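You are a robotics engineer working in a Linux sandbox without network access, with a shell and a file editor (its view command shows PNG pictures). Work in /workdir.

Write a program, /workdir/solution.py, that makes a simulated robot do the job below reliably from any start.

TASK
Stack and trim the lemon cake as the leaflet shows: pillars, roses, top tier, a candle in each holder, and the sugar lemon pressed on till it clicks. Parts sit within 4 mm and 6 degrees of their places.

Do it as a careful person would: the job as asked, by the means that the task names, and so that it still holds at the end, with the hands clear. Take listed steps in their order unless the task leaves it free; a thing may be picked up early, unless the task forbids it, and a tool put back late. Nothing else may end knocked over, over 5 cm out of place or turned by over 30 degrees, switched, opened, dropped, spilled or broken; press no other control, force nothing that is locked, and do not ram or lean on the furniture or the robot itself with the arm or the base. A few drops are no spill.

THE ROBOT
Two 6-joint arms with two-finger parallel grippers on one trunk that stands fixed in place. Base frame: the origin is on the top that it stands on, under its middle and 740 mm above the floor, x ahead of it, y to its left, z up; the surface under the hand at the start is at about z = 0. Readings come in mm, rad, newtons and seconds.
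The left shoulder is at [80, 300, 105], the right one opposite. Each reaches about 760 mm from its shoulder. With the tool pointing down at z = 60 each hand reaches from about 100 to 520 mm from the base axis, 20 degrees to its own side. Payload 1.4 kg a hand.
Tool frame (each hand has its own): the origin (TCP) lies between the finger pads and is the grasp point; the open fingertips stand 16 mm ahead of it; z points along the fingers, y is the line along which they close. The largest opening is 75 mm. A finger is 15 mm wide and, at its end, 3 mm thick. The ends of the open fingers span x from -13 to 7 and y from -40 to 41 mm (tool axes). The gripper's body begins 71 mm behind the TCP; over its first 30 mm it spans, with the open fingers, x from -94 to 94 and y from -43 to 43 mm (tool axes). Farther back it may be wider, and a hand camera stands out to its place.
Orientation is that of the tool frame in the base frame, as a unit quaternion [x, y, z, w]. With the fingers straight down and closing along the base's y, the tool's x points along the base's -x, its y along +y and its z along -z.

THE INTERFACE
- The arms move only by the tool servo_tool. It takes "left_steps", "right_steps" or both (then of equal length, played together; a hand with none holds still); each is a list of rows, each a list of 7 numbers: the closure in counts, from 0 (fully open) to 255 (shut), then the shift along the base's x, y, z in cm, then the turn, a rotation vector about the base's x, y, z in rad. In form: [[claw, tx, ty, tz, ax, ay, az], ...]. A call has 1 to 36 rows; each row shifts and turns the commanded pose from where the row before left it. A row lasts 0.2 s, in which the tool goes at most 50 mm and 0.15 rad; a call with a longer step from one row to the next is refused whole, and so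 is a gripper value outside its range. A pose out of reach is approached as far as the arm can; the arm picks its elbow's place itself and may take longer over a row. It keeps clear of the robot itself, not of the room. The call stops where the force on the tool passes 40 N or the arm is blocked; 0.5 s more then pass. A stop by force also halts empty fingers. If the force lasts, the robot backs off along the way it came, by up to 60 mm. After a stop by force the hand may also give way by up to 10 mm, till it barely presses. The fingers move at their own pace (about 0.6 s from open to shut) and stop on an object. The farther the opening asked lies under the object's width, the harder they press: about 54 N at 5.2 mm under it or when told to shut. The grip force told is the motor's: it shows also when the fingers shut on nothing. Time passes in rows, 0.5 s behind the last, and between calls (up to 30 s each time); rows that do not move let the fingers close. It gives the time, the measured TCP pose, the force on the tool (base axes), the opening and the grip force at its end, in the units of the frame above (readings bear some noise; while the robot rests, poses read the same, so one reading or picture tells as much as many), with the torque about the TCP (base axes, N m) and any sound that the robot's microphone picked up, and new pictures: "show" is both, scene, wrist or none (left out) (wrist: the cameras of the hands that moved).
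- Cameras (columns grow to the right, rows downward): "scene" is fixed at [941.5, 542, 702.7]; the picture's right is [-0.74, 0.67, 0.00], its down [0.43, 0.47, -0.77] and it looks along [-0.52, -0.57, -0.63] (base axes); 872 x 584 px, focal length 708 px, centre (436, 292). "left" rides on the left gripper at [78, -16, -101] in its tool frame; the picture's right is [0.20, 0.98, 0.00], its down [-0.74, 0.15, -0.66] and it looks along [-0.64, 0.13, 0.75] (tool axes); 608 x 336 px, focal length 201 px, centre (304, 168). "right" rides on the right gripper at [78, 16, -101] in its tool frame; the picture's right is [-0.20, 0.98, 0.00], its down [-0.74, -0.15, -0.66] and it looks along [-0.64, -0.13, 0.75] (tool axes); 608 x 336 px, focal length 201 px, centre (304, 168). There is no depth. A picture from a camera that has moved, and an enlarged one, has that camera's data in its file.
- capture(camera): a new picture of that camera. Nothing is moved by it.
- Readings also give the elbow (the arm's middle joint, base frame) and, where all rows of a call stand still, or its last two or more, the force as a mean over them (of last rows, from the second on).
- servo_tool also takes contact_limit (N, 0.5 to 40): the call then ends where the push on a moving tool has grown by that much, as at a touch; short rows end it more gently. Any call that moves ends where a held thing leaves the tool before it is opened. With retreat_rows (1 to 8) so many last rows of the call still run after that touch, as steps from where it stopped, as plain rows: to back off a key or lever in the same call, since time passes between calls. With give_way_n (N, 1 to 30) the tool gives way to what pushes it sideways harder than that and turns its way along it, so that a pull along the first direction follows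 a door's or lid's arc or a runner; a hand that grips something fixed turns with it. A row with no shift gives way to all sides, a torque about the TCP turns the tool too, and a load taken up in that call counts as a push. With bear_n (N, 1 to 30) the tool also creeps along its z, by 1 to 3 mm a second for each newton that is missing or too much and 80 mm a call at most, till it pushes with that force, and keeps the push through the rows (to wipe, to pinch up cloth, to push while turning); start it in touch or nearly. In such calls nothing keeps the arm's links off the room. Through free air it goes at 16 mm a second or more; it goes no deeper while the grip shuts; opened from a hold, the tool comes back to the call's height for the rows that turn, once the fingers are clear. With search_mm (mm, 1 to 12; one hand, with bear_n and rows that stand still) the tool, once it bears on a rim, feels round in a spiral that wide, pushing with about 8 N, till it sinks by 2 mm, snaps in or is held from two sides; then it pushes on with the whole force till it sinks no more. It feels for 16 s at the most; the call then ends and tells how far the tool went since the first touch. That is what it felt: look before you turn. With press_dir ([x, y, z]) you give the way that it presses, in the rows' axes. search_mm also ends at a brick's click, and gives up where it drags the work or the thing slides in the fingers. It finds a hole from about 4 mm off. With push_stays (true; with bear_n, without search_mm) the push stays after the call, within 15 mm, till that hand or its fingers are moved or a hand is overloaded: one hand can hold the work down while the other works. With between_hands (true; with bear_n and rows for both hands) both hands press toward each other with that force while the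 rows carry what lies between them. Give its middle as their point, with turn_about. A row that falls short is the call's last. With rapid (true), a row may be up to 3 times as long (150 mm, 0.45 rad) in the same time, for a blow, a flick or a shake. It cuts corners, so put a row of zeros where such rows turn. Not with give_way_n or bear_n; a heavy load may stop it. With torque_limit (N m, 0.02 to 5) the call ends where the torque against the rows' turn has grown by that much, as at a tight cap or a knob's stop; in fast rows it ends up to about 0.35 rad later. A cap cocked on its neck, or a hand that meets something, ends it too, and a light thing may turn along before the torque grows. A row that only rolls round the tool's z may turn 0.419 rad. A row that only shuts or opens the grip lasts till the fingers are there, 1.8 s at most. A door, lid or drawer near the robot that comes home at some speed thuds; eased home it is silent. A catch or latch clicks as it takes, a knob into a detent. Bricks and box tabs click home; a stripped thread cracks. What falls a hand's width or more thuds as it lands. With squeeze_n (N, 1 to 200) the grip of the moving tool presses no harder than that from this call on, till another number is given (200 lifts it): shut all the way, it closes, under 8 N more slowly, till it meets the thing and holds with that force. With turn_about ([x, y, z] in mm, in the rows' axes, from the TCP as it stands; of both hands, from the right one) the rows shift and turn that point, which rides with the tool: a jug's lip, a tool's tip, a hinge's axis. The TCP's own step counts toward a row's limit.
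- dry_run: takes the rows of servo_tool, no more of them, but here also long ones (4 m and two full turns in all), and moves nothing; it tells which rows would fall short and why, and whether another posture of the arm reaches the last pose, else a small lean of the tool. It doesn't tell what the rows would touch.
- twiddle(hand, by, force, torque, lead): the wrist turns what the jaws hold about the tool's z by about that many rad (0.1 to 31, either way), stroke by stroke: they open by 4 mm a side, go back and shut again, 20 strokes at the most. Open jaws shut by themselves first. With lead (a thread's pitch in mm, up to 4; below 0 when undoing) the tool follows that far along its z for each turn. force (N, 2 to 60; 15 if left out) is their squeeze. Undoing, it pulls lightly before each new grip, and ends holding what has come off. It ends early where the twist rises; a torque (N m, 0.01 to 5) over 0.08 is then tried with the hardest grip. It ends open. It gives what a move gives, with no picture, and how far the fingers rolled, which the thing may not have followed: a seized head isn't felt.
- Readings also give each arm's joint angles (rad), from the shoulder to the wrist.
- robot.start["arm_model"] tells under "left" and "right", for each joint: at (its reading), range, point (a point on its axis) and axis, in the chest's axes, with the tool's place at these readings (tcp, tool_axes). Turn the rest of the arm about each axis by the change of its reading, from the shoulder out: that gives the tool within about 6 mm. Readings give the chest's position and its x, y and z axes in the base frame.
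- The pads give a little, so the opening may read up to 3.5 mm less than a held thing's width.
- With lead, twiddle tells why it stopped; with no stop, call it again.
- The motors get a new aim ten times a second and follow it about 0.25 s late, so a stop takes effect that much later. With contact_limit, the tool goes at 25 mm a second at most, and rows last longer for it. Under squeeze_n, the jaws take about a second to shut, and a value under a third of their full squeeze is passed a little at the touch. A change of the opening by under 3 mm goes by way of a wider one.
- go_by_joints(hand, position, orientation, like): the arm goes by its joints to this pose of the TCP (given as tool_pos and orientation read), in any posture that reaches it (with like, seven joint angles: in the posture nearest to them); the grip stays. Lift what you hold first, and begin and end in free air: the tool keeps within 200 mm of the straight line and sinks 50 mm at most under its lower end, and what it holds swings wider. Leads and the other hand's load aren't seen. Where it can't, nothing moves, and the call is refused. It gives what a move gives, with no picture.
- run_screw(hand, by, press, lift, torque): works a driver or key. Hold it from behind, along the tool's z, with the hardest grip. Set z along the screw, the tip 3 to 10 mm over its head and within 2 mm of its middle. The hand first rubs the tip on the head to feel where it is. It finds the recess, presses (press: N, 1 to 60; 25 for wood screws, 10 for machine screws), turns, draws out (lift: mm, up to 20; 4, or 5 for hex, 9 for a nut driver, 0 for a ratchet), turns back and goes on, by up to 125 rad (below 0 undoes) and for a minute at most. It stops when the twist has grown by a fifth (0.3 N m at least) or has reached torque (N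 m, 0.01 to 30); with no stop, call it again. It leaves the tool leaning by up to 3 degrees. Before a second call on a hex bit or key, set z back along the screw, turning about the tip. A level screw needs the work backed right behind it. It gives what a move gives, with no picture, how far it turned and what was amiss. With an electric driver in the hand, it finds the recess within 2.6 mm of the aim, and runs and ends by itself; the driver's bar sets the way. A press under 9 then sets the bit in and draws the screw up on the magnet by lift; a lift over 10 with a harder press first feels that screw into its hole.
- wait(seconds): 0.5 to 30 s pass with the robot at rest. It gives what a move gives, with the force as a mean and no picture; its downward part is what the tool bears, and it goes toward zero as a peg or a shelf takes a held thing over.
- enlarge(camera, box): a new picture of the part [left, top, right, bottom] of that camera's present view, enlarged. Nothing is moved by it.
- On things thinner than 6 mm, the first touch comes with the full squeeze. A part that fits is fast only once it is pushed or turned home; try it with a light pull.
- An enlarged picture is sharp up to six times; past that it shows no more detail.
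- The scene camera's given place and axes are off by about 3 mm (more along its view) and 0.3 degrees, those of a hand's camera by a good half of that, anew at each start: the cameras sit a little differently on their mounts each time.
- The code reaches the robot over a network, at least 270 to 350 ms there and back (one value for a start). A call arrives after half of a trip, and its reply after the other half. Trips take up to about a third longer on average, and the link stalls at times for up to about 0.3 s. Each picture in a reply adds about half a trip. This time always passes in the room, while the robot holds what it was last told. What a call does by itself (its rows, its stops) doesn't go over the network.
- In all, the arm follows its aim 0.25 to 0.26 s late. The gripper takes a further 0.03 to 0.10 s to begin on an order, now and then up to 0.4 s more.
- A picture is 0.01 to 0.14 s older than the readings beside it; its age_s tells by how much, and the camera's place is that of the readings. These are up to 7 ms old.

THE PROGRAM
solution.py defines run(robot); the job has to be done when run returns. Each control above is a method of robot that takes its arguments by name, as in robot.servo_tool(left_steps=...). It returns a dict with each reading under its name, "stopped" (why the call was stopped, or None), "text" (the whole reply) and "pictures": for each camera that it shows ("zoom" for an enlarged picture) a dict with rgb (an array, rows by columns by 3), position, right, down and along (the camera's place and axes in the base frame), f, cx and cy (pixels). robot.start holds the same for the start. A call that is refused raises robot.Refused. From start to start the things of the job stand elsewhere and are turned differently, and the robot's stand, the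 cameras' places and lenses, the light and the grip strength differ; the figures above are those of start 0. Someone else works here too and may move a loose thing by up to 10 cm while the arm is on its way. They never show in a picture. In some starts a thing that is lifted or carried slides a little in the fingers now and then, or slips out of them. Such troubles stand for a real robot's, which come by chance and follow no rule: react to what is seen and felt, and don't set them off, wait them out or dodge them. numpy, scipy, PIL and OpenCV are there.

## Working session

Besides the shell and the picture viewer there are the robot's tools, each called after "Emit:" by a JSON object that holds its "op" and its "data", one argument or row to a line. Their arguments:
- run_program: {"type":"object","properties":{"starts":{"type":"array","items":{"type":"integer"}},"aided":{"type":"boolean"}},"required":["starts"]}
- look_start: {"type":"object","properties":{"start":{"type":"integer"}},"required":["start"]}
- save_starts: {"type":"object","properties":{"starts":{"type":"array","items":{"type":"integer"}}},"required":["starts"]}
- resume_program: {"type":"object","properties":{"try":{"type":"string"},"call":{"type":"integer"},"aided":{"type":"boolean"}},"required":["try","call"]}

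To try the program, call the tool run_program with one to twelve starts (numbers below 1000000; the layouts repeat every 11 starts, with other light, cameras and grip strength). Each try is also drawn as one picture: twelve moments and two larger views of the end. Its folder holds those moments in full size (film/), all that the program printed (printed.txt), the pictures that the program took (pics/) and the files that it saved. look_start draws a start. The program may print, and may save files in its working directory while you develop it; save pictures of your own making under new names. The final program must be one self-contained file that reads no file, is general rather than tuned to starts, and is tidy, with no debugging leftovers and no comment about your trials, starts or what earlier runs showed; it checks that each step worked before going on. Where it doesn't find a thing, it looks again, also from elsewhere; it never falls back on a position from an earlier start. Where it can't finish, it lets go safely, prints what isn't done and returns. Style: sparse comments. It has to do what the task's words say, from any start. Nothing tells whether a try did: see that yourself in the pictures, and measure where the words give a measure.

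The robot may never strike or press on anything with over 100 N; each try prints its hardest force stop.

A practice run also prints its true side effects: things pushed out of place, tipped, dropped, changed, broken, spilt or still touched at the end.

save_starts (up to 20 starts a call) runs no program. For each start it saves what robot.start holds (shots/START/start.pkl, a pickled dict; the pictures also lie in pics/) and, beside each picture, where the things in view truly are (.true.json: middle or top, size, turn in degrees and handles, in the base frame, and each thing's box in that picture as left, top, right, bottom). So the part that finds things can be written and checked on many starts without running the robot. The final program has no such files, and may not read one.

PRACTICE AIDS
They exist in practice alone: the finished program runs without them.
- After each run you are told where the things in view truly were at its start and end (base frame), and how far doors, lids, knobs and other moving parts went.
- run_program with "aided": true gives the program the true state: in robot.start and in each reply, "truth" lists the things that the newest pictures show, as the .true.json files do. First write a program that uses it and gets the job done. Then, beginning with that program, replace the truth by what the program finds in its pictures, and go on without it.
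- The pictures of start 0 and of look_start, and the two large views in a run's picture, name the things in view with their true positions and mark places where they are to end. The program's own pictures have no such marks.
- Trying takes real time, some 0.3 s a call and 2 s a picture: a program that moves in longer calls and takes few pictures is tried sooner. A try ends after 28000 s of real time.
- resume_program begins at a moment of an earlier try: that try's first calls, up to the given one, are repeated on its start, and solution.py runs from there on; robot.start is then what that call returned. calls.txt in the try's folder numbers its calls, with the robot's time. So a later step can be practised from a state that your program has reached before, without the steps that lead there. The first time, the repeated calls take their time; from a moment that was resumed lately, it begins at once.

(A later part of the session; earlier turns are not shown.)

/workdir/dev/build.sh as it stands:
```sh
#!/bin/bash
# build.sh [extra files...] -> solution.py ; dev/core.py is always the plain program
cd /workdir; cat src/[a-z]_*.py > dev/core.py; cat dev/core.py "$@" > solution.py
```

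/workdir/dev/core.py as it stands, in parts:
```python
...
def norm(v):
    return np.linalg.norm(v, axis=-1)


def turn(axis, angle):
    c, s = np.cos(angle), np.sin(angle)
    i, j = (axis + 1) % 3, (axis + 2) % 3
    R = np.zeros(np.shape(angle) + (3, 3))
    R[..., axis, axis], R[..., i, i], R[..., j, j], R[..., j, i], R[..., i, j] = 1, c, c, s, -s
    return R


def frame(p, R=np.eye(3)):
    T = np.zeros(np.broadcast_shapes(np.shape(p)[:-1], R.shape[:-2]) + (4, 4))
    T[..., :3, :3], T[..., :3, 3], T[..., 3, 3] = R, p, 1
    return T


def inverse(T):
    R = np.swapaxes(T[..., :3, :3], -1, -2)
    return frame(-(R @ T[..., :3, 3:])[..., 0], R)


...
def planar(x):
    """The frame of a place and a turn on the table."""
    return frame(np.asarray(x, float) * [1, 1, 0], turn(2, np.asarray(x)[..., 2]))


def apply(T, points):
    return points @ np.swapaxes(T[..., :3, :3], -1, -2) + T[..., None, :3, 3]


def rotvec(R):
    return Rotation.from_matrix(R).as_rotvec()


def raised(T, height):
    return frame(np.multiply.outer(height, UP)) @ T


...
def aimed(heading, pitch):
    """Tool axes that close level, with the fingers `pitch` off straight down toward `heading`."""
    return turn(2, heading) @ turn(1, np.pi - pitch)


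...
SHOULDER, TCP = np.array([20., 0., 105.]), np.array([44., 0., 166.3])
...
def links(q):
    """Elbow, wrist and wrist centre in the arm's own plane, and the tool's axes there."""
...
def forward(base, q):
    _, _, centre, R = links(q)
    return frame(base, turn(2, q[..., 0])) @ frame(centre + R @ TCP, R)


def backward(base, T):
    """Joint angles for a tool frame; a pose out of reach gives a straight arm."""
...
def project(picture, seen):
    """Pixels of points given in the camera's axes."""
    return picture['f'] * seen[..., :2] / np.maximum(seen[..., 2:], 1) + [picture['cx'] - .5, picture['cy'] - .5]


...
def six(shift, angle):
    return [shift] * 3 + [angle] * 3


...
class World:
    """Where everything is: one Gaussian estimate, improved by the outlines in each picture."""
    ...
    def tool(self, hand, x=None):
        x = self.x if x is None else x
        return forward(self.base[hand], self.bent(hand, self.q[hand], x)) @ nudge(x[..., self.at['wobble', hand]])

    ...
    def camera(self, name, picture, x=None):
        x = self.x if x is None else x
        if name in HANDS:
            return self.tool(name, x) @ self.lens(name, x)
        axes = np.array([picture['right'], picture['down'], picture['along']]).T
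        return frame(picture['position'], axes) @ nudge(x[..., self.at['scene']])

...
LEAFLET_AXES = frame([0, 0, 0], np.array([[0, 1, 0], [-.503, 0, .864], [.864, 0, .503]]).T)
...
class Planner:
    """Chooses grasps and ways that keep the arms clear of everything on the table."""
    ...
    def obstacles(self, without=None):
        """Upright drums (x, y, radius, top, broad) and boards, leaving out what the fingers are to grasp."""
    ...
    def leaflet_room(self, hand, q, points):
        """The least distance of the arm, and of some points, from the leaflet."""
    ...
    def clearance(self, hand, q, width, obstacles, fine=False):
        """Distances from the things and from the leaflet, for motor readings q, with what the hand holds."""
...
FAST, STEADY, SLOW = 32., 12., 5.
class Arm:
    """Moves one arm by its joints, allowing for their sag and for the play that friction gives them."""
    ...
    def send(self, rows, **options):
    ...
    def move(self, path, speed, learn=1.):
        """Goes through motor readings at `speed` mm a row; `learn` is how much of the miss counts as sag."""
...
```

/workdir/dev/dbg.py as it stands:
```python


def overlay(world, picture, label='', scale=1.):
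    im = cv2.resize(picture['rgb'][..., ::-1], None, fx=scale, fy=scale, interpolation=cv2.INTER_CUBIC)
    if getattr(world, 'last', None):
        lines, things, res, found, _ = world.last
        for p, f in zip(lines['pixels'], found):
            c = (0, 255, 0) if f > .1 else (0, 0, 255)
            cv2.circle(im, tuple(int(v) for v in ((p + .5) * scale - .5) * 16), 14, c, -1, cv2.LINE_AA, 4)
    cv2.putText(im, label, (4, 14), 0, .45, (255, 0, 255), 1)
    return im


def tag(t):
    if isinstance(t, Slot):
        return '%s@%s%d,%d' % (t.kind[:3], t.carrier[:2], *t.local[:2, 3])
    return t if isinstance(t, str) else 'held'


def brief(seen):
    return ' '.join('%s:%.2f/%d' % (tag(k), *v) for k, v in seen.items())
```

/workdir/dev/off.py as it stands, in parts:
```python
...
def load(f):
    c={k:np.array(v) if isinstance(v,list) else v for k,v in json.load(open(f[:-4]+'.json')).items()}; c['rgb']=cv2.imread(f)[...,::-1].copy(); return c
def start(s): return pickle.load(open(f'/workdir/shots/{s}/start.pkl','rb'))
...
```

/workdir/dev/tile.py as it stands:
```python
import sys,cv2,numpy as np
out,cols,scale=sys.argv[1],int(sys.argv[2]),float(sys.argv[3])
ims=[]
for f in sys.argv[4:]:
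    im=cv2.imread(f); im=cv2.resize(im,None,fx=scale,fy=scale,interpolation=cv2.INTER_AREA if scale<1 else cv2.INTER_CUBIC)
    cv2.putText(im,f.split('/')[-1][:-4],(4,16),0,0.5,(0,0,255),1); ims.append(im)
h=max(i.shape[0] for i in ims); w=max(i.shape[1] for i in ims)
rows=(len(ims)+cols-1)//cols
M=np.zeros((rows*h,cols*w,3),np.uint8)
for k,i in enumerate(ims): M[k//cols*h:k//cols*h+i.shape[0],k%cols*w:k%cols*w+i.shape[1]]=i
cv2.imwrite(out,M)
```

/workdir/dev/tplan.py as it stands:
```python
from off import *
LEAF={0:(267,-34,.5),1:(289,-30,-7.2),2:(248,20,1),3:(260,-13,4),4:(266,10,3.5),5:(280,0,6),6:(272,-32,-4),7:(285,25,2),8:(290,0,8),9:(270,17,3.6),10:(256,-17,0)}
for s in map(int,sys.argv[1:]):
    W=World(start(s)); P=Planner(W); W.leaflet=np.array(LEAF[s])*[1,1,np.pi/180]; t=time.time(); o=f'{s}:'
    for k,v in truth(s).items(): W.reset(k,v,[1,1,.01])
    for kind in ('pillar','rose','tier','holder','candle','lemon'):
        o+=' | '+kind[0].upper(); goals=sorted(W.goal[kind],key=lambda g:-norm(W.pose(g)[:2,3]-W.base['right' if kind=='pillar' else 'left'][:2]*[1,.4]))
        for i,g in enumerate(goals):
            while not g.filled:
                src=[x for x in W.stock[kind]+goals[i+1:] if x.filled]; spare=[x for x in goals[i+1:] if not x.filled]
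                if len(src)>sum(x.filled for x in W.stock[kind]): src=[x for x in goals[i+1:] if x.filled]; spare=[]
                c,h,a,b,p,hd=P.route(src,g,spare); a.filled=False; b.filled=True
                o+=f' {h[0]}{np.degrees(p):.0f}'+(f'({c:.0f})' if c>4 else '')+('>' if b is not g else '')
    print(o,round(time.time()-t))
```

```bash
cd /workdir && cat > dev/e7.py <<'EOF'

import pickle
def run(robot):
    w = World(robot.start); h = 'left'; base = w.base[h]
    arm = Arm(robot, w, h)
    q0 = backward(base, frame([470, 330, 210], aimed(-.3, .75)))
    arm.move([backward(base, raised(w.tool(h), 90)), q0], FAST, .7)
    S = dict(q=backward(base, arm.aim)); data = []
    def go(mode, step, n, tail=0, **opt):
        rows = []
        for i in range(n):
            aim = forward(base, S['q'] + step * (i + 1) / n)
            rows.append(np.r_[(aim - arm.aim)[:3, 3] / 10, rotvec(aim[:3, :3] @ arm.aim[:3, :3].T)]); arm.aim = aim
        rows += [np.zeros(6)] * tail
        S['q'] = S['q'] + step
        arm.send(rows, **opt); r = arm.reply
        data.append((mode, S['q'].copy(), w.q[h].copy(), r['left_joint angles'], r['left_tool_pos'], r['left_orientation'], r['time']))
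    d = np.array([1, -1, 1, -1, 1, 1.]) * .04
    for k in range(20): go(0, d * (-1) ** k, 1)
    for k in range(16): go(1, d * (-1) ** k, 8)
    for k in range(16): go(2, d * (-1) ** k, 3, 4)
    for k in range(16): go(3, d * (-1) ** k, 3, contact_limit=40)
    go(4, d, 3)
    for k in range(10): go(5, d / 4000, 1)
    for k in range(10): go(6, d / 400, 1)
    for k in range(14): go(7, d / 40, 1)
    pickle.dump(data, open('data.pkl', 'wb'))
EOF
bash dev/build.sh dev/e7.py
```

```text
(no output)
```

Emit:
{"op": "run_program", "data": {
  "starts": [0]
}}

```text
start 0: the program ran to its end; ended at 163 s after 104 calls; force stops 0; side effects: none; picture: runs/011_start0/film.png
truly, at the start (base frame, mm): bottom cake tier middle [467.0, -14.0, 33.0], turned 82.0 degrees; cake pillar middle [444.0, -275.0, 49.0], turned 97.0 degrees; cake pillar middle [438.0, -220.0, 49.0], turned 97.0 degrees; cake pillar middle [385.0, -282.0, 49.0], turned 97.0 degrees; cake pillar middle [378.0, -228.0, 49.0], turned 97.0 degrees; sugar rose middle [509.0, 185.0, 25.0], turned 85.0 degrees; sugar rose middle [515.0, 255.0, 25.0], turned 85.0 degrees; sugar rose middle [521.0, 325.0, 25.0], turned 85.0 degrees; sugar rose middle [460.0, 190.0, 25.0], turned 85.0 degrees; sugar rose middle [465.0, 259.0, 25.0], turned 85.0 degrees; sugar rose middle [471.0, 329.0, 25.0], turned 85.0 degrees; top cake tier middle [467.0, -378.0, 82.0], turned 97.0 degrees; candle holder middle [406.0, 182.0, 22.0], turned 85.0 degrees; cake candle middle [356.0, 186.0, 38.0], turned 85.0 degrees; candle holder middle [410.0, 236.0, 22.0], turned 85.0 degrees; cake candle middle [361.0, 241.0, 38.0], turned 85.0 degrees
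truly, at the end (base frame, mm): bottom cake tier middle [467.0, -14.0, 33.0], turned 82.0 degrees; cake pillar middle [444.0, -275.0, 49.0], turned 97.0 degrees; cake pillar middle [438.0, -220.0, 49.0], turned 97.0 degrees; cake pillar middle [385.0, -282.0, 49.0], turned 97.0 degrees; cake pillar middle [378.0, -228.0, 49.0], turned 97.0 degrees; sugar rose middle [509.0, 185.0, 25.0], turned 85.0 degrees; sugar rose middle [515.0, 255.0, 25.0], turned 85.0 degrees; sugar rose middle [521.0, 325.0, 25.0], turned 85.0 degrees; sugar rose middle [460.0, 190.0, 25.0], turned 85.0 degrees; sugar rose middle [465.0, 259.0, 25.0], turned 85.0 degrees; sugar rose middle [471.0, 329.0, 25.0], turned 85.0 degrees; top cake tier middle [467.0, -378.0, 82.0], turned 97.0 degrees; candle holder middle [406.0, 182.0, 22.0], turned 85.0 degrees; cake candle middle [356.0, 186.0, 38.0], turned 85.0 degrees; candle holder middle [410.0, 236.0, 22.0], turned 85.0 degrees; cake candle middle [361.0, 241.0, 38.0], turned 85.0 degrees
```

```bash
cd /workdir/dev && cat > t.py <<'EOF'
from off import *
D=pickle.load(open('/workdir/runs/011_start0/data.pkl','rb'))
base=World(start(0)).base['left']
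f=lambda v:' '.join('%5.1f'%(x) for x in v)
for m in range(8):
  for par in ((0,1) if m<4 else (None,)):
    R=[];C=[]
    for k,(mm,a,q,j,p,o,t) in enumerate(D):
        if mm==m and (par is None or k%2==par):
            A,Q=forward(base,a),forward(base,q); R.append((a-q)*1000); C.append(np.r_[(A-Q)[:3,3],1000*rotvec(A[:3,:3]@Q[:3,:3].T)])
    if m in(0,5,6,7) and par!=1:
        for r,c in zip(R,C): print('   ',f(r),'|',f(c))
    print(m,par,f(np.mean(R,0)),'|',f(np.std(R,0)),'|',f(np.std(C,0)))
EOF
python t.py
```

```text
      3.7  -7.0   5.4  -6.1  -1.1  -0.2 |  -0.5   1.3   1.5   0.6  -7.7   3.1
      3.0 -16.5   8.9  -0.6   1.6   4.3 |  -3.1   1.1   3.1   5.8  -8.3   1.0
      4.2 -13.0  14.6  -9.8   1.5   3.3 |  -1.8   1.8   0.8   5.1  -8.3   2.8
      5.5 -17.0  18.3 -11.0   6.7   4.4 |  -2.7   3.1   1.0   9.8  -9.1   6.9
      2.4  -5.5   3.3  -2.2   4.6   0.9 |  -0.8   1.7   1.1   4.9  -3.8   4.9
      4.7 -10.9   2.1   2.6   1.6   4.2 |  -2.2   2.0   3.1   5.3  -6.4   2.8
      3.0 -11.5   9.5  -5.9   7.1   2.2 |  -1.7   2.2   1.5   8.2  -7.0   6.1
      0.6  -8.2   3.8  -3.3  10.1   2.8 |  -0.9   1.9   2.0  10.8  -6.5   5.3
      2.3 -14.5  14.1  -8.8   4.1  -1.9 |  -2.1   1.2   1.4   3.5  -8.2   6.5
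      3.6 -11.8   8.4  -3.0   5.6   6.4 |  -2.1   2.3   1.7   9.8  -6.3   2.8
0 0   3.3 -11.6   8.8  -4.8   4.2   2.7 |   1.3   3.6   5.1   4.1   3.2   2.4 |   0.8   0.6   0.8   3.1   1.4   1.9
0 1  -1.3   2.1  -3.3   5.9  -6.8  -0.8 |   2.2   3.1   5.4   3.8   2.7   2.1 |   0.7   0.8   0.6   1.0   2.0   2.7
1 0   2.9  -5.0   1.4  -2.1   3.5   3.4 |   1.7   2.2   2.7   3.6   3.0   3.0 |   0.3   0.5   0.4   1.9   2.4   2.1
1 1  -2.2   7.1  -9.0   7.2  -5.7  -3.4 |   1.5   1.7   2.9   2.8   2.1   2.0 |   0.2   0.5   0.7   2.4   2.0   1.5
2 0   2.3  -4.8   2.4  -4.0   2.1   4.6 |   1.3   4.2   5.6   4.2   1.4   2.4 |   0.6   0.7   0.2   1.9   2.5   2.5
2 1  -2.2   7.5  -8.4   6.8  -5.3  -2.8 |   1.2   2.7   3.2   3.0   1.4   1.7 |   0.4   0.4   0.4   1.5   2.2   1.6
3 0   2.0  -7.0   5.1  -6.1   6.0   1.0 |   1.7   2.6   4.8   4.5   3.0   1.6 |   0.3   0.4   0.6   1.9   2.4   1.8
3 1  -3.3   4.8  -6.5   4.9  -4.4  -4.7 |   1.7   2.8   4.2   3.2   2.1   3.0 |   0.5   0.5   0.4   2.6   2.2   3.1
4 None  -1.5  -7.7   7.0  -2.7   9.2   5.4 |   0.0   0.0   0.0   0.0   0.0   0.0 |   0.0   0.0   0.0   0.0   0.0   0.0
     -1.1  -9.0   7.4  -3.9   9.2   3.4 |  -1.3   1.0   1.0  10.1  -4.4   2.7
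     -1.0  -9.0   7.4  -4.0   9.2   3.4 |  -1.3   1.0   1.0  10.1  -4.5   2.7
     -1.3  -7.0   4.4  -2.3   8.0   7.0 |  -0.9   0.9   1.2  11.6  -4.5  -0.9
     -1.3  -7.1   4.5  -2.3   8.0   7.0 |  -0.9   0.9   1.2  11.6  -4.5  -0.9
     -1.7  -6.8   4.2  -2.4   8.3   6.7 |  -0.8   0.8   1.2  11.7  -4.5  -0.9
     -1.7  -6.8   4.2  -2.4   8.3   6.7 |  -0.8   0.8   1.2  11.7  -4.6  -0.9
     -1.7  -6.8   4.2  -2.4   8.3   6.8 |  -0.8   0.8   1.2  11.7  -4.6  -0.9
     -1.7  -6.7   3.7  -2.0   8.3   6.8 |  -0.8   0.8   1.3  11.7  -4.6  -0.9
     -1.6  -6.8   3.7  -2.0   8.3   6.8 |  -0.8   0.8   1.3  11.7  -4.6  -0.9
     -2.0  -6.5   3.5  -2.1   8.6   6.5 |  -0.7   0.7   1.3  11.7  -4.6  -0.8
5 None  -1.5  -7.2   4.7  -2.6   8.4   6.1 |   0.3   0.9   1.4   0.7   0.4   1.4 |   0.2   0.1   0.1   0.6   0.0   1.4
     -1.9  -6.6   3.6  -2.2   8.7   6.6 |  -0.8   0.8   1.3  11.9  -4.7  -0.7
     -1.8  -6.7   3.7  -2.3   8.8   6.7 |  -0.8   0.8   1.3  12.1  -4.8  -0.6
     -1.7  -6.8   3.8  -2.4   8.9   6.8 |  -0.8   0.9   1.4  12.2  -4.9  -0.6
     -1.6  -6.9   3.9  -2.5   9.0   6.9 |  -0.8   1.0   1.4  12.4  -5.0  -0.5
     -1.5  -7.0   4.0  -2.6   9.1   7.0 |  -0.8   1.0   1.4  12.5  -5.1  -0.4
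     -1.5  -6.6   3.2  -2.3   9.2   7.1 |  -0.7   1.1   1.5  12.7  -5.2  -0.3
     -1.7  -6.8   3.4  -2.5   9.5   6.9 |  -0.7   1.0   1.5  12.9  -5.3  -0.2
     -1.6  -6.9   3.5  -2.6   9.6   7.0 |  -0.7   1.1   1.5  13.0  -5.4  -0.1
     -1.5  -7.0   3.6  -2.7   9.7   7.1 |  -0.7   1.2   1.5  13.2  -5.5   0.0
     -1.7  -6.0   1.6  -1.4   8.3   6.3 |  -0.6   0.8   1.7  11.5  -5.3  -0.6
6 None  -1.6  -6.7   3.4  -2.3   9.1   6.9 |   0.1   0.3   0.6   0.3   0.4   0.2 |   0.1   0.1   0.1   0.5   0.2   0.3
      1.0  -2.0  -3.9   7.0   3.9   3.6 |  -1.1   1.0   1.3   5.1   1.2   1.1
     -0.0  -4.9  -0.8   2.0   8.0   1.4 |  -0.9   1.2   1.8   7.5  -2.6   4.4
     -1.4  -5.4  -3.2   3.8   8.8  -0.1 |  -0.9   0.7   2.6   7.3  -3.3   4.7
     -2.6  -5.9  -2.5   2.4   4.1   0.7 |  -0.6  -0.5   2.8   4.7  -5.3  -0.3
      0.0  -6.1  -2.5   2.4   2.2   2.3 |  -0.8   0.3   3.0   4.5  -6.0  -0.1
      0.1  -7.4  -1.2   1.2   3.9   2.6 |  -0.9   0.6   3.1   6.1  -6.9   0.9
     -1.1  -7.7  -0.5  -0.2   4.5   1.3 |  -0.7   0.2   3.1   5.9  -7.6   1.1
     -1.4  -7.3   1.3  -1.8   6.9   1.8 |  -0.6   0.5   2.4   7.8  -6.7   2.0
     -0.6  -8.6   2.3  -2.4   8.1   2.6 |  -0.9   1.0   2.7   9.5  -7.7   3.0
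      1.8 -10.8   6.5  -6.0   4.1   2.9 |  -1.1   1.3   2.5   7.2  -9.9   2.5
      0.1 -10.9   5.6  -5.8   4.4   3.2 |  -0.9   0.7   2.8   7.7 -10.5   0.8
      1.6 -11.3   5.8  -5.7   2.6   5.8 |  -1.1   1.1   2.9   8.3 -11.2  -0.8
      1.9  -8.5   6.7  -5.6   2.0  -0.5 |  -1.0   0.9   1.5   2.7  -6.9   3.6
      1.8  -7.6   5.2  -5.8   2.0  -1.0 |  -0.6   0.9   1.7   2.5  -7.5   3.8
7 None   0.1  -7.5   1.3  -1.0   4.7   1.9 |   1.4   2.5   3.8   4.1   2.3   1.7 |   0.2   0.5   0.6   2.0   3.2   1.7
```

```bash
cd /workdir
cd dev && cat > simarm.py <<'EOF'
from off import *
base=np.array([60.,300,0]); PL=np.array([2.7,6,5.5,5,5,3.3])/1000; SIG=np.array(six(.5,.0022))
def jac(q):
    T=forward(base,np.vstack([q,q+1e-5*np.eye(6)])); return np.c_[(T[1:]-T[0])[:,:3,3],rotvec(T[1:,:3,:3]@T[0,:3,:3].T)].T/1e-5
def trial(rng,var):
    q0=backward(base,frame([rng.uniform(400,520),rng.uniform(0,300),120],aimed(rng.uniform(-1.1,0),rng.uniform(.5,1.)))); J=jac(q0); Ji=np.linalg.inv(J)
    play=PL*rng.uniform(.6,1.4,6); sag=rng.normal(size=6)*.003; q=Ji@np.r_[rng.normal(size=2)*10,30,0,0,0]
    S=dict(q=q,a=q+sag,slow=np.zeros(6),side=np.zeros(6),lag=np.r_[np.zeros(6),PL*var['frac']],P=np.diag(np.r_[np.full(6,.003),.3*PL*var.get('adapt',0)+1e-9]**2),n=0)
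    def move(t,speed,learn=True):
        d=t-S['q']; n=int(norm((J@d)[:3])/speed)+1; side=S['side']*var['keep']; S['n']+=1
        S['slow']=.97*S['slow']+.24*Ji@(SIG*rng.normal(size=6))
        q0=S['q'].copy(); q=q0.copy()
        for k in range(1,n+1):
            side=np.clip(side+d/n/var['w'],-1,1); a=q0+d*k/n+S['lag'][:6]+S['lag'][6:]*side
            for u in (.5,1):
                e=S['a']+(a-S['a'])*u+Ji@(SIG*rng.normal(size=6))+S['slow']-sag
                q=q+.5*np.sign(e-q)*np.maximum(abs(e-q)-play,0)
            S['a']=a
        q=q+np.sign(e-q)*np.maximum(abs(e-q)-play,0); S['q']=q; S['side']=side
        if not learn: return
        if 'gain' in var: S['lag'][:6]+=var['gain']*(t-q)
        else:
            N=Ji@np.diag(SIG**2)@Ji.T; S['P'][:6,:6]+=var['Q']*N
            H=np.c_[np.eye(6),np.diag(side)]; R=N+np.diag((PL*(1-abs(side)))**2*var['u']+1e-6)
            K=S['P']@H.T@np.linalg.inv(H@S['P']@H.T+R); S['lag']+=K@(t-q); S['P']-=K@H@S['P']
    goal=Ji@np.r_[0,0,8,0,0,0]; move(goal,12)
    goal=Ji@np.r_[rng.normal(size=2)*1.5,3.5,0,0,0]
    for k in range(10):
        e=(J@(S['q']-goal))[:3]
        if norm(e[:2])<var.get('tol',.8) and abs(e[2])<2: break
        t=goal
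        if var.get('free'):
            W=np.array([1,1,.5,var['free'],var['free'],var['free']]); A=W[:,None]*J
            t=S['q']+np.linalg.solve(A.T@A+var['reg']**2*np.eye(6),A.T@A@(goal-S['q']))
        move(t,12)
    n=S['n']-1
    down=Ji@np.r_[0,0,-4.5,0,0,0]
    move(goal+down if not var.get('free') else S['q']+Ji@np.r_[(J@(goal+down-S['q']))[:3],0,0,0],5,False); e=(J@(S['q']-goal-down))[:3]
    return n,norm(e[:2]),abs(e[2])
V=[dict(frac=1.2,keep=1,w=.003,gain=.8),dict(frac=1,keep=0,w=.003,gain=.4),dict(frac=1,keep=0,w=.003,gain=.2),dict(frac=.7,keep=0,w=.003,gain=.3),dict(frac=.7,keep=0,w=.006,gain=.3),dict(frac=1,keep=0,w=.006,gain=.3),dict(frac=1,keep=0,w=.01,gain=.3),dict(frac=0,keep=0,w=.01,gain=.4),
 dict(frac=1,keep=0,w=.005,Q=.05,u=.5),dict(frac=1,keep=0,w=.005,Q=.05,u=.5,adapt=1),dict(frac=.8,keep=0,w=.005,Q=.05,u=.2,adapt=1),
 dict(frac=1,keep=0,w=.005,gain=.3,free=50,reg=60),dict(frac=1,keep=0,w=.003,gain=.3,free=30,reg=100),dict(frac=.8,keep=0,w=.005,Q=.05,u=.2,adapt=1,free=30,reg=60)]
for v in V:
    rng=np.random.default_rng(0); R=np.array([trial(rng,v) for _ in range(500)])
    print(v,'calls %.1f  entry rms %.2f p95 %.2f  P>2: %.3f z %.2f'%(R[:,0].mean(),np.sqrt((R[:,1]**2).mean()),np.percentile(R[:,1],95),(R[:,1]>2).mean(),np.sqrt((R[:,2]**2).mean())))
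EOF
python simarm.py
```

```text
{'frac': 1.2, 'keep': 1, 'w': 0.003, 'gain': 0.8} calls 2.9  entry rms 1.07 p95 1.90  P>2: 0.032 z 1.43
{'frac': 1, 'keep': 0, 'w': 0.003, 'gain': 0.4} calls 2.4  entry rms 0.85 p95 1.52  P>2: 0.006 z 1.17
{'frac': 1, 'keep': 0, 'w': 0.003, 'gain': 0.2} calls 2.9  entry rms 0.91 p95 1.59  P>2: 0.006 z 1.33
{'frac': 0.7, 'keep': 0, 'w': 0.003, 'gain': 0.3} calls 2.9  entry rms 0.82 p95 1.46  P>2: 0.002 z 1.28
{'frac': 0.7, 'keep': 0, 'w': 0.006, 'gain': 0.3} calls 3.1  entry rms 0.78 p95 1.41  P>2: 0.002 z 1.37
{'frac': 1, 'keep': 0, 'w': 0.006, 'gain': 0.3} calls 2.8  entry rms 0.86 p95 1.51  P>2: 0.016 z 1.26
{'frac': 1, 'keep': 0, 'w': 0.01, 'gain': 0.3} calls 3.1  entry rms 0.80 p95 1.44  P>2: 0.002 z 1.39
{'frac': 0, 'keep': 0, 'w': 0.01, 'gain': 0.4} calls 3.3  entry rms 0.85 p95 1.55  P>2: 0.012 z 1.82
{'frac': 1, 'keep': 0, 'w': 0.005, 'Q': 0.05, 'u': 0.5} calls 2.1  entry rms 0.76 p95 1.35  P>2: 0.004 z 1.15
{'frac': 1, 'keep': 0, 'w': 0.005, 'Q': 0.05, 'u': 0.5, 'adapt': 1} calls 2.1  entry rms 0.77 p95 1.41  P>2: 0.004 z 1.10
{'frac': 0.8, 'keep': 0, 'w': 0.005, 'Q': 0.05, 'u': 0.2, 'adapt': 1} calls 2.2  entry rms 0.72 p95 1.30  P>2: 0.002 z 1.18
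{'frac': 1, 'keep': 0, 'w': 0.005, 'gain': 0.3, 'free': 50, 'reg': 60} calls 2.7  entry rms 0.87 p95 1.65  P>2: 0.014 z 1.25
{'frac': 1, 'keep': 0, 'w': 0.003, 'gain': 0.3, 'free': 30, 'reg': 100} calls 2.5  entry rms 0.96 p95 1.76  P>2: 0.022 z 1.29
{'frac': 0.8, 'keep': 0, 'w': 0.005, 'Q': 0.05, 'u': 0.2, 'adapt': 1, 'free': 30, 'reg': 60} calls 2.3  entry rms 0.75 p95 1.34  P>2: 0.000 z 1.15
```

```bash
cd /workdir/dev && cat >> off.py <<'EOF'
def state(run,n,after=False):
    import os
    d=glob.glob(f'/workdir/runs/{run}*')[0]; W,name,pic,k,args,x=pickle.load(open(f'{d}/s{n:03d}.pkl','rb'))
    w=World(start(0)); stock,goal=W.pop('stock'),W.pop('goal'); w.__dict__.update(W)
    for mine,flags in ((w.stock,stock),(w.goal,goal)):
        for q in mine:
            for s,f in zip(mine[q],flags[q]): s.filled=f
    pic['rgb']=cv2.imread(f'{d}/i{k:03d}.png')[...,::-1].copy()
    if after: w.x=x
    return w,name,pic,args
EOF
cat > t.py <<'EOF'
from off import *
for run,n in (('009_start5',49),('009_start3',47)):
    w,name,pic,args=state(run,n); p=Planner(w)
    print(w.leaflet,w.q['left'],w.x[w.at['arm','left']],p.clearance('left',w.q['left'][None],40,p.obstacles()), p.leaflet_room('left',w.q['left'][None],np.zeros((1,1,3))))
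    w,name,pic,args=state(run,n-1); print(w.x[w.at['arm','right']]*57)
EOF
python t.py; grep -n LEAF tplan.py | head -2; cd ..; python dev/tile.py v/a.png 2 1 runs/009_start5/o048.jpg runs/009_start5/o049.jpg; ls runs/009_start5/film
```

```text
[270.   -13.3    0.11] [-0.74  0.56  0.96  1.03 -0.02 -0.02] [-0.03 -0.04  0.05 -0.03  0.01  0.01 -0.01  0.01 -0.   -0.   -0.  ] (array([168.93], dtype=float32), array([29.97])) [28.61]
[-0.57 -0.88 -0.15  3.96 -0.66 -2.81  1.06  1.71  1.23  0.08 -0.01]
[258.   -14.7    0.05] [-0.65  0.29  1.34  0.88 -0.08  0.02] [-0.03  0.05 -0.08  0.05  0.07 -0.02  0.01 -0.01  0.   -0.   -0.  ] (array([166.16], dtype=float32), array([40.42])) [46.4]
[-0.27 -0.88 -0.64 -1.19 -0.28  1.41  0.86  1.35  0.67  0.49 -0.05]
2:LEAF={0:(267,-34,.5),1:(289,-30,-7.2),2:(248,20,1),3:(260,-13,4),4:(266,10,3.5),5:(280,0,6),6:(272,-32,-4),7:(285,25,2),8:(290,0,8),9:(270,17,3.6),10:(256,-17,0)}
4:    W=World(start(s)); P=Planner(W); W.leaflet=np.array(LEAF[s])*[1,1,np.pi/180]; t=time.time(); o=f'{s}:'
00_0s.png
01_13s.png
02_38s.png
03_58s.png
04_75s.png
05_94s.png
06_106s.png
07_125s.png
08_153s.png
09_180s.png
10_213s.png
11_252s.png
```

View /workdir/runs/009_start5/film.png

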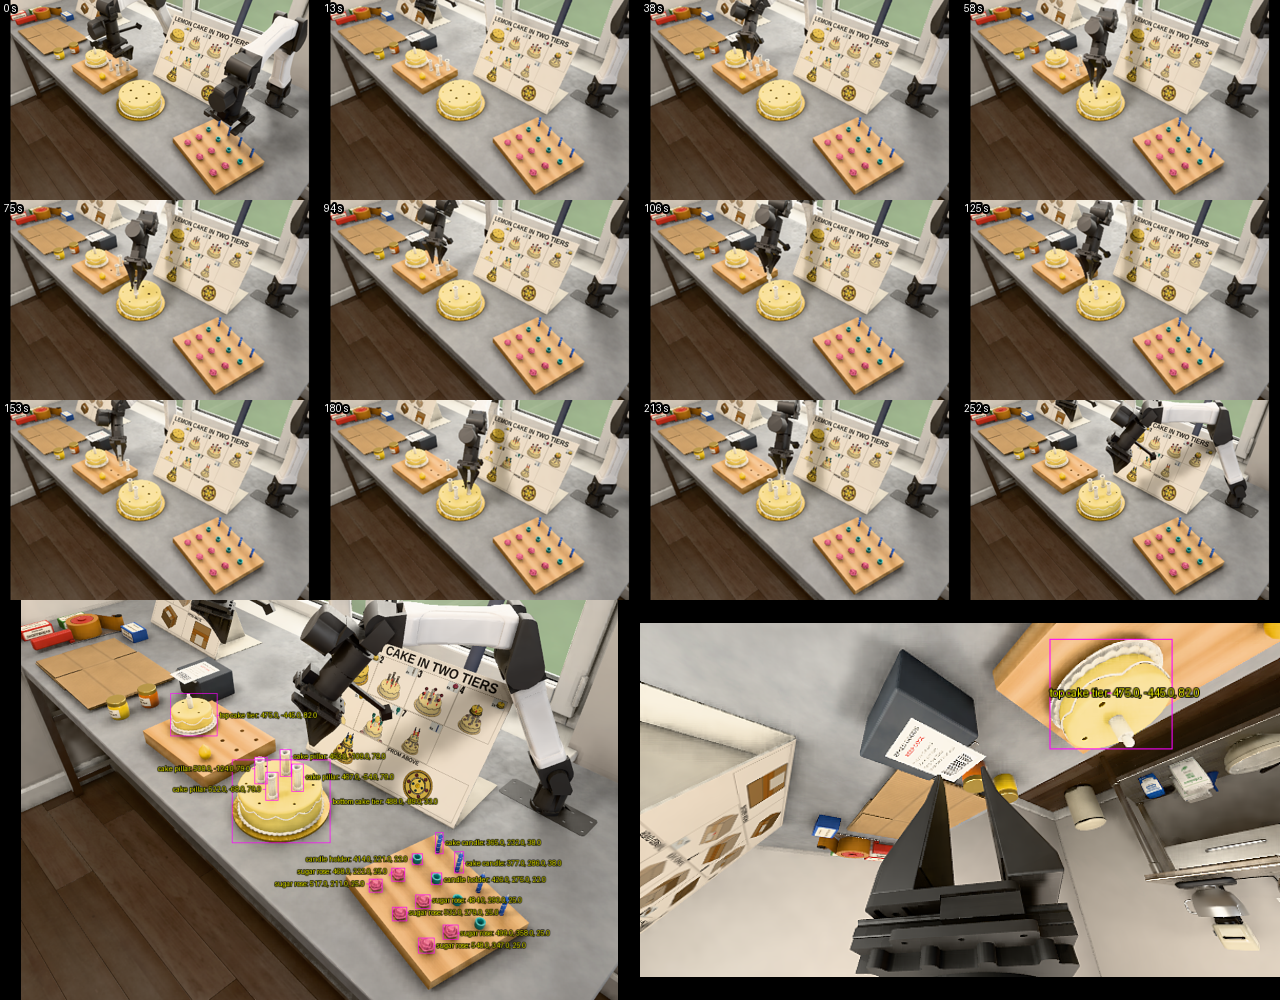

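```bash
cd /workdir/dev && cat > t.py <<'EOF'
from off import *
w,name,pic,args=state('009_start5',49)
sc=load('/workdir/runs/009_start5/pics/000_scene.png')
im=cv2.imread('/workdir/runs/009_start5/film/11_252s.png'); print(im.shape)
s=2.2; im=cv2.resize(im,(872,584)); im=cv2.resize(im,None,fx=s,fy=s,interpolation=cv2.INTER_CUBIC)
V=inverse(w.camera('scene',sc)); print(w.x[w.at['scene']]*[1,1,1,57,57,57])
px=lambda P:((project(sc,apply(V,P))+.5)*s).astype(int)
for L,c in ((w.leaflet,(0,0,255)),(np.array([280,0,.105]),(255,0,0))):
    cv2.polylines(im,[px(apply(planar(L)@LEAFLET_AXES,np.array([[-210,0,0],[210,0,0],[210,297,0],[-210,297,0.]])))],True,c,1)
q=w.q['left']; J=apply(frame(w.base['left'],turn(2,q[0])),np.array([SHOULDER,*links(q)[:3]])); print(J)
cv2.polylines(im,[px(J)],False,(0,255,0),2)
print(apply(planar(w.leaflet)@LEAFLET_AXES,np.array([[210,297,0.]])))
cv2.imwrite('/workdir/v/a.png',im[:820,900:])
EOF
python t.py
```

```text
(400, 640, 3)
[ 1.95 -4.23 11.39  0.09  0.24  0.38]
[[ 74.76 286.51 105.  ]
 [178.01 192.13 328.9 ]
 [356.4   29.05 401.03]
 [386.88   1.19 339.62]]
[[ 97.87 178.5  256.61]]
```

View /workdir/v/a.png

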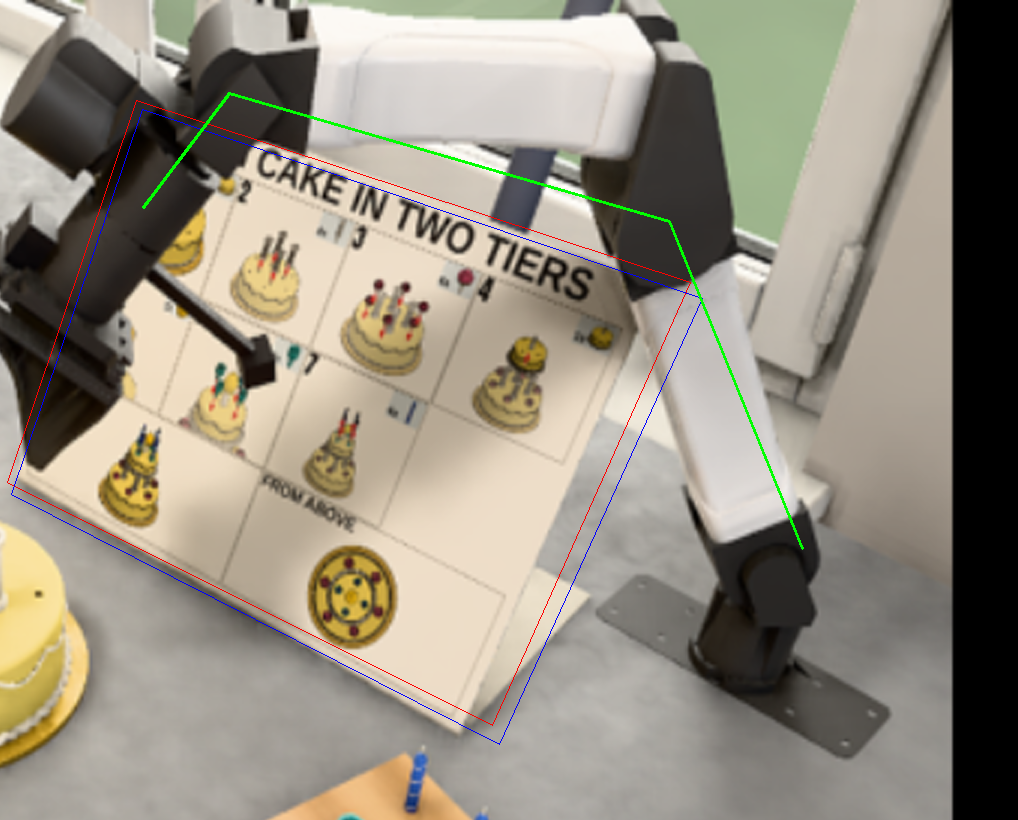

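```bash
cd /workdir/dev && sed -i 's/im=cv2.resize(im,(872,584))/im=cv2.resize(im[:,21:618],(872,584))/' t.py && python t.py >/dev/null
```

```text
(no output)
```

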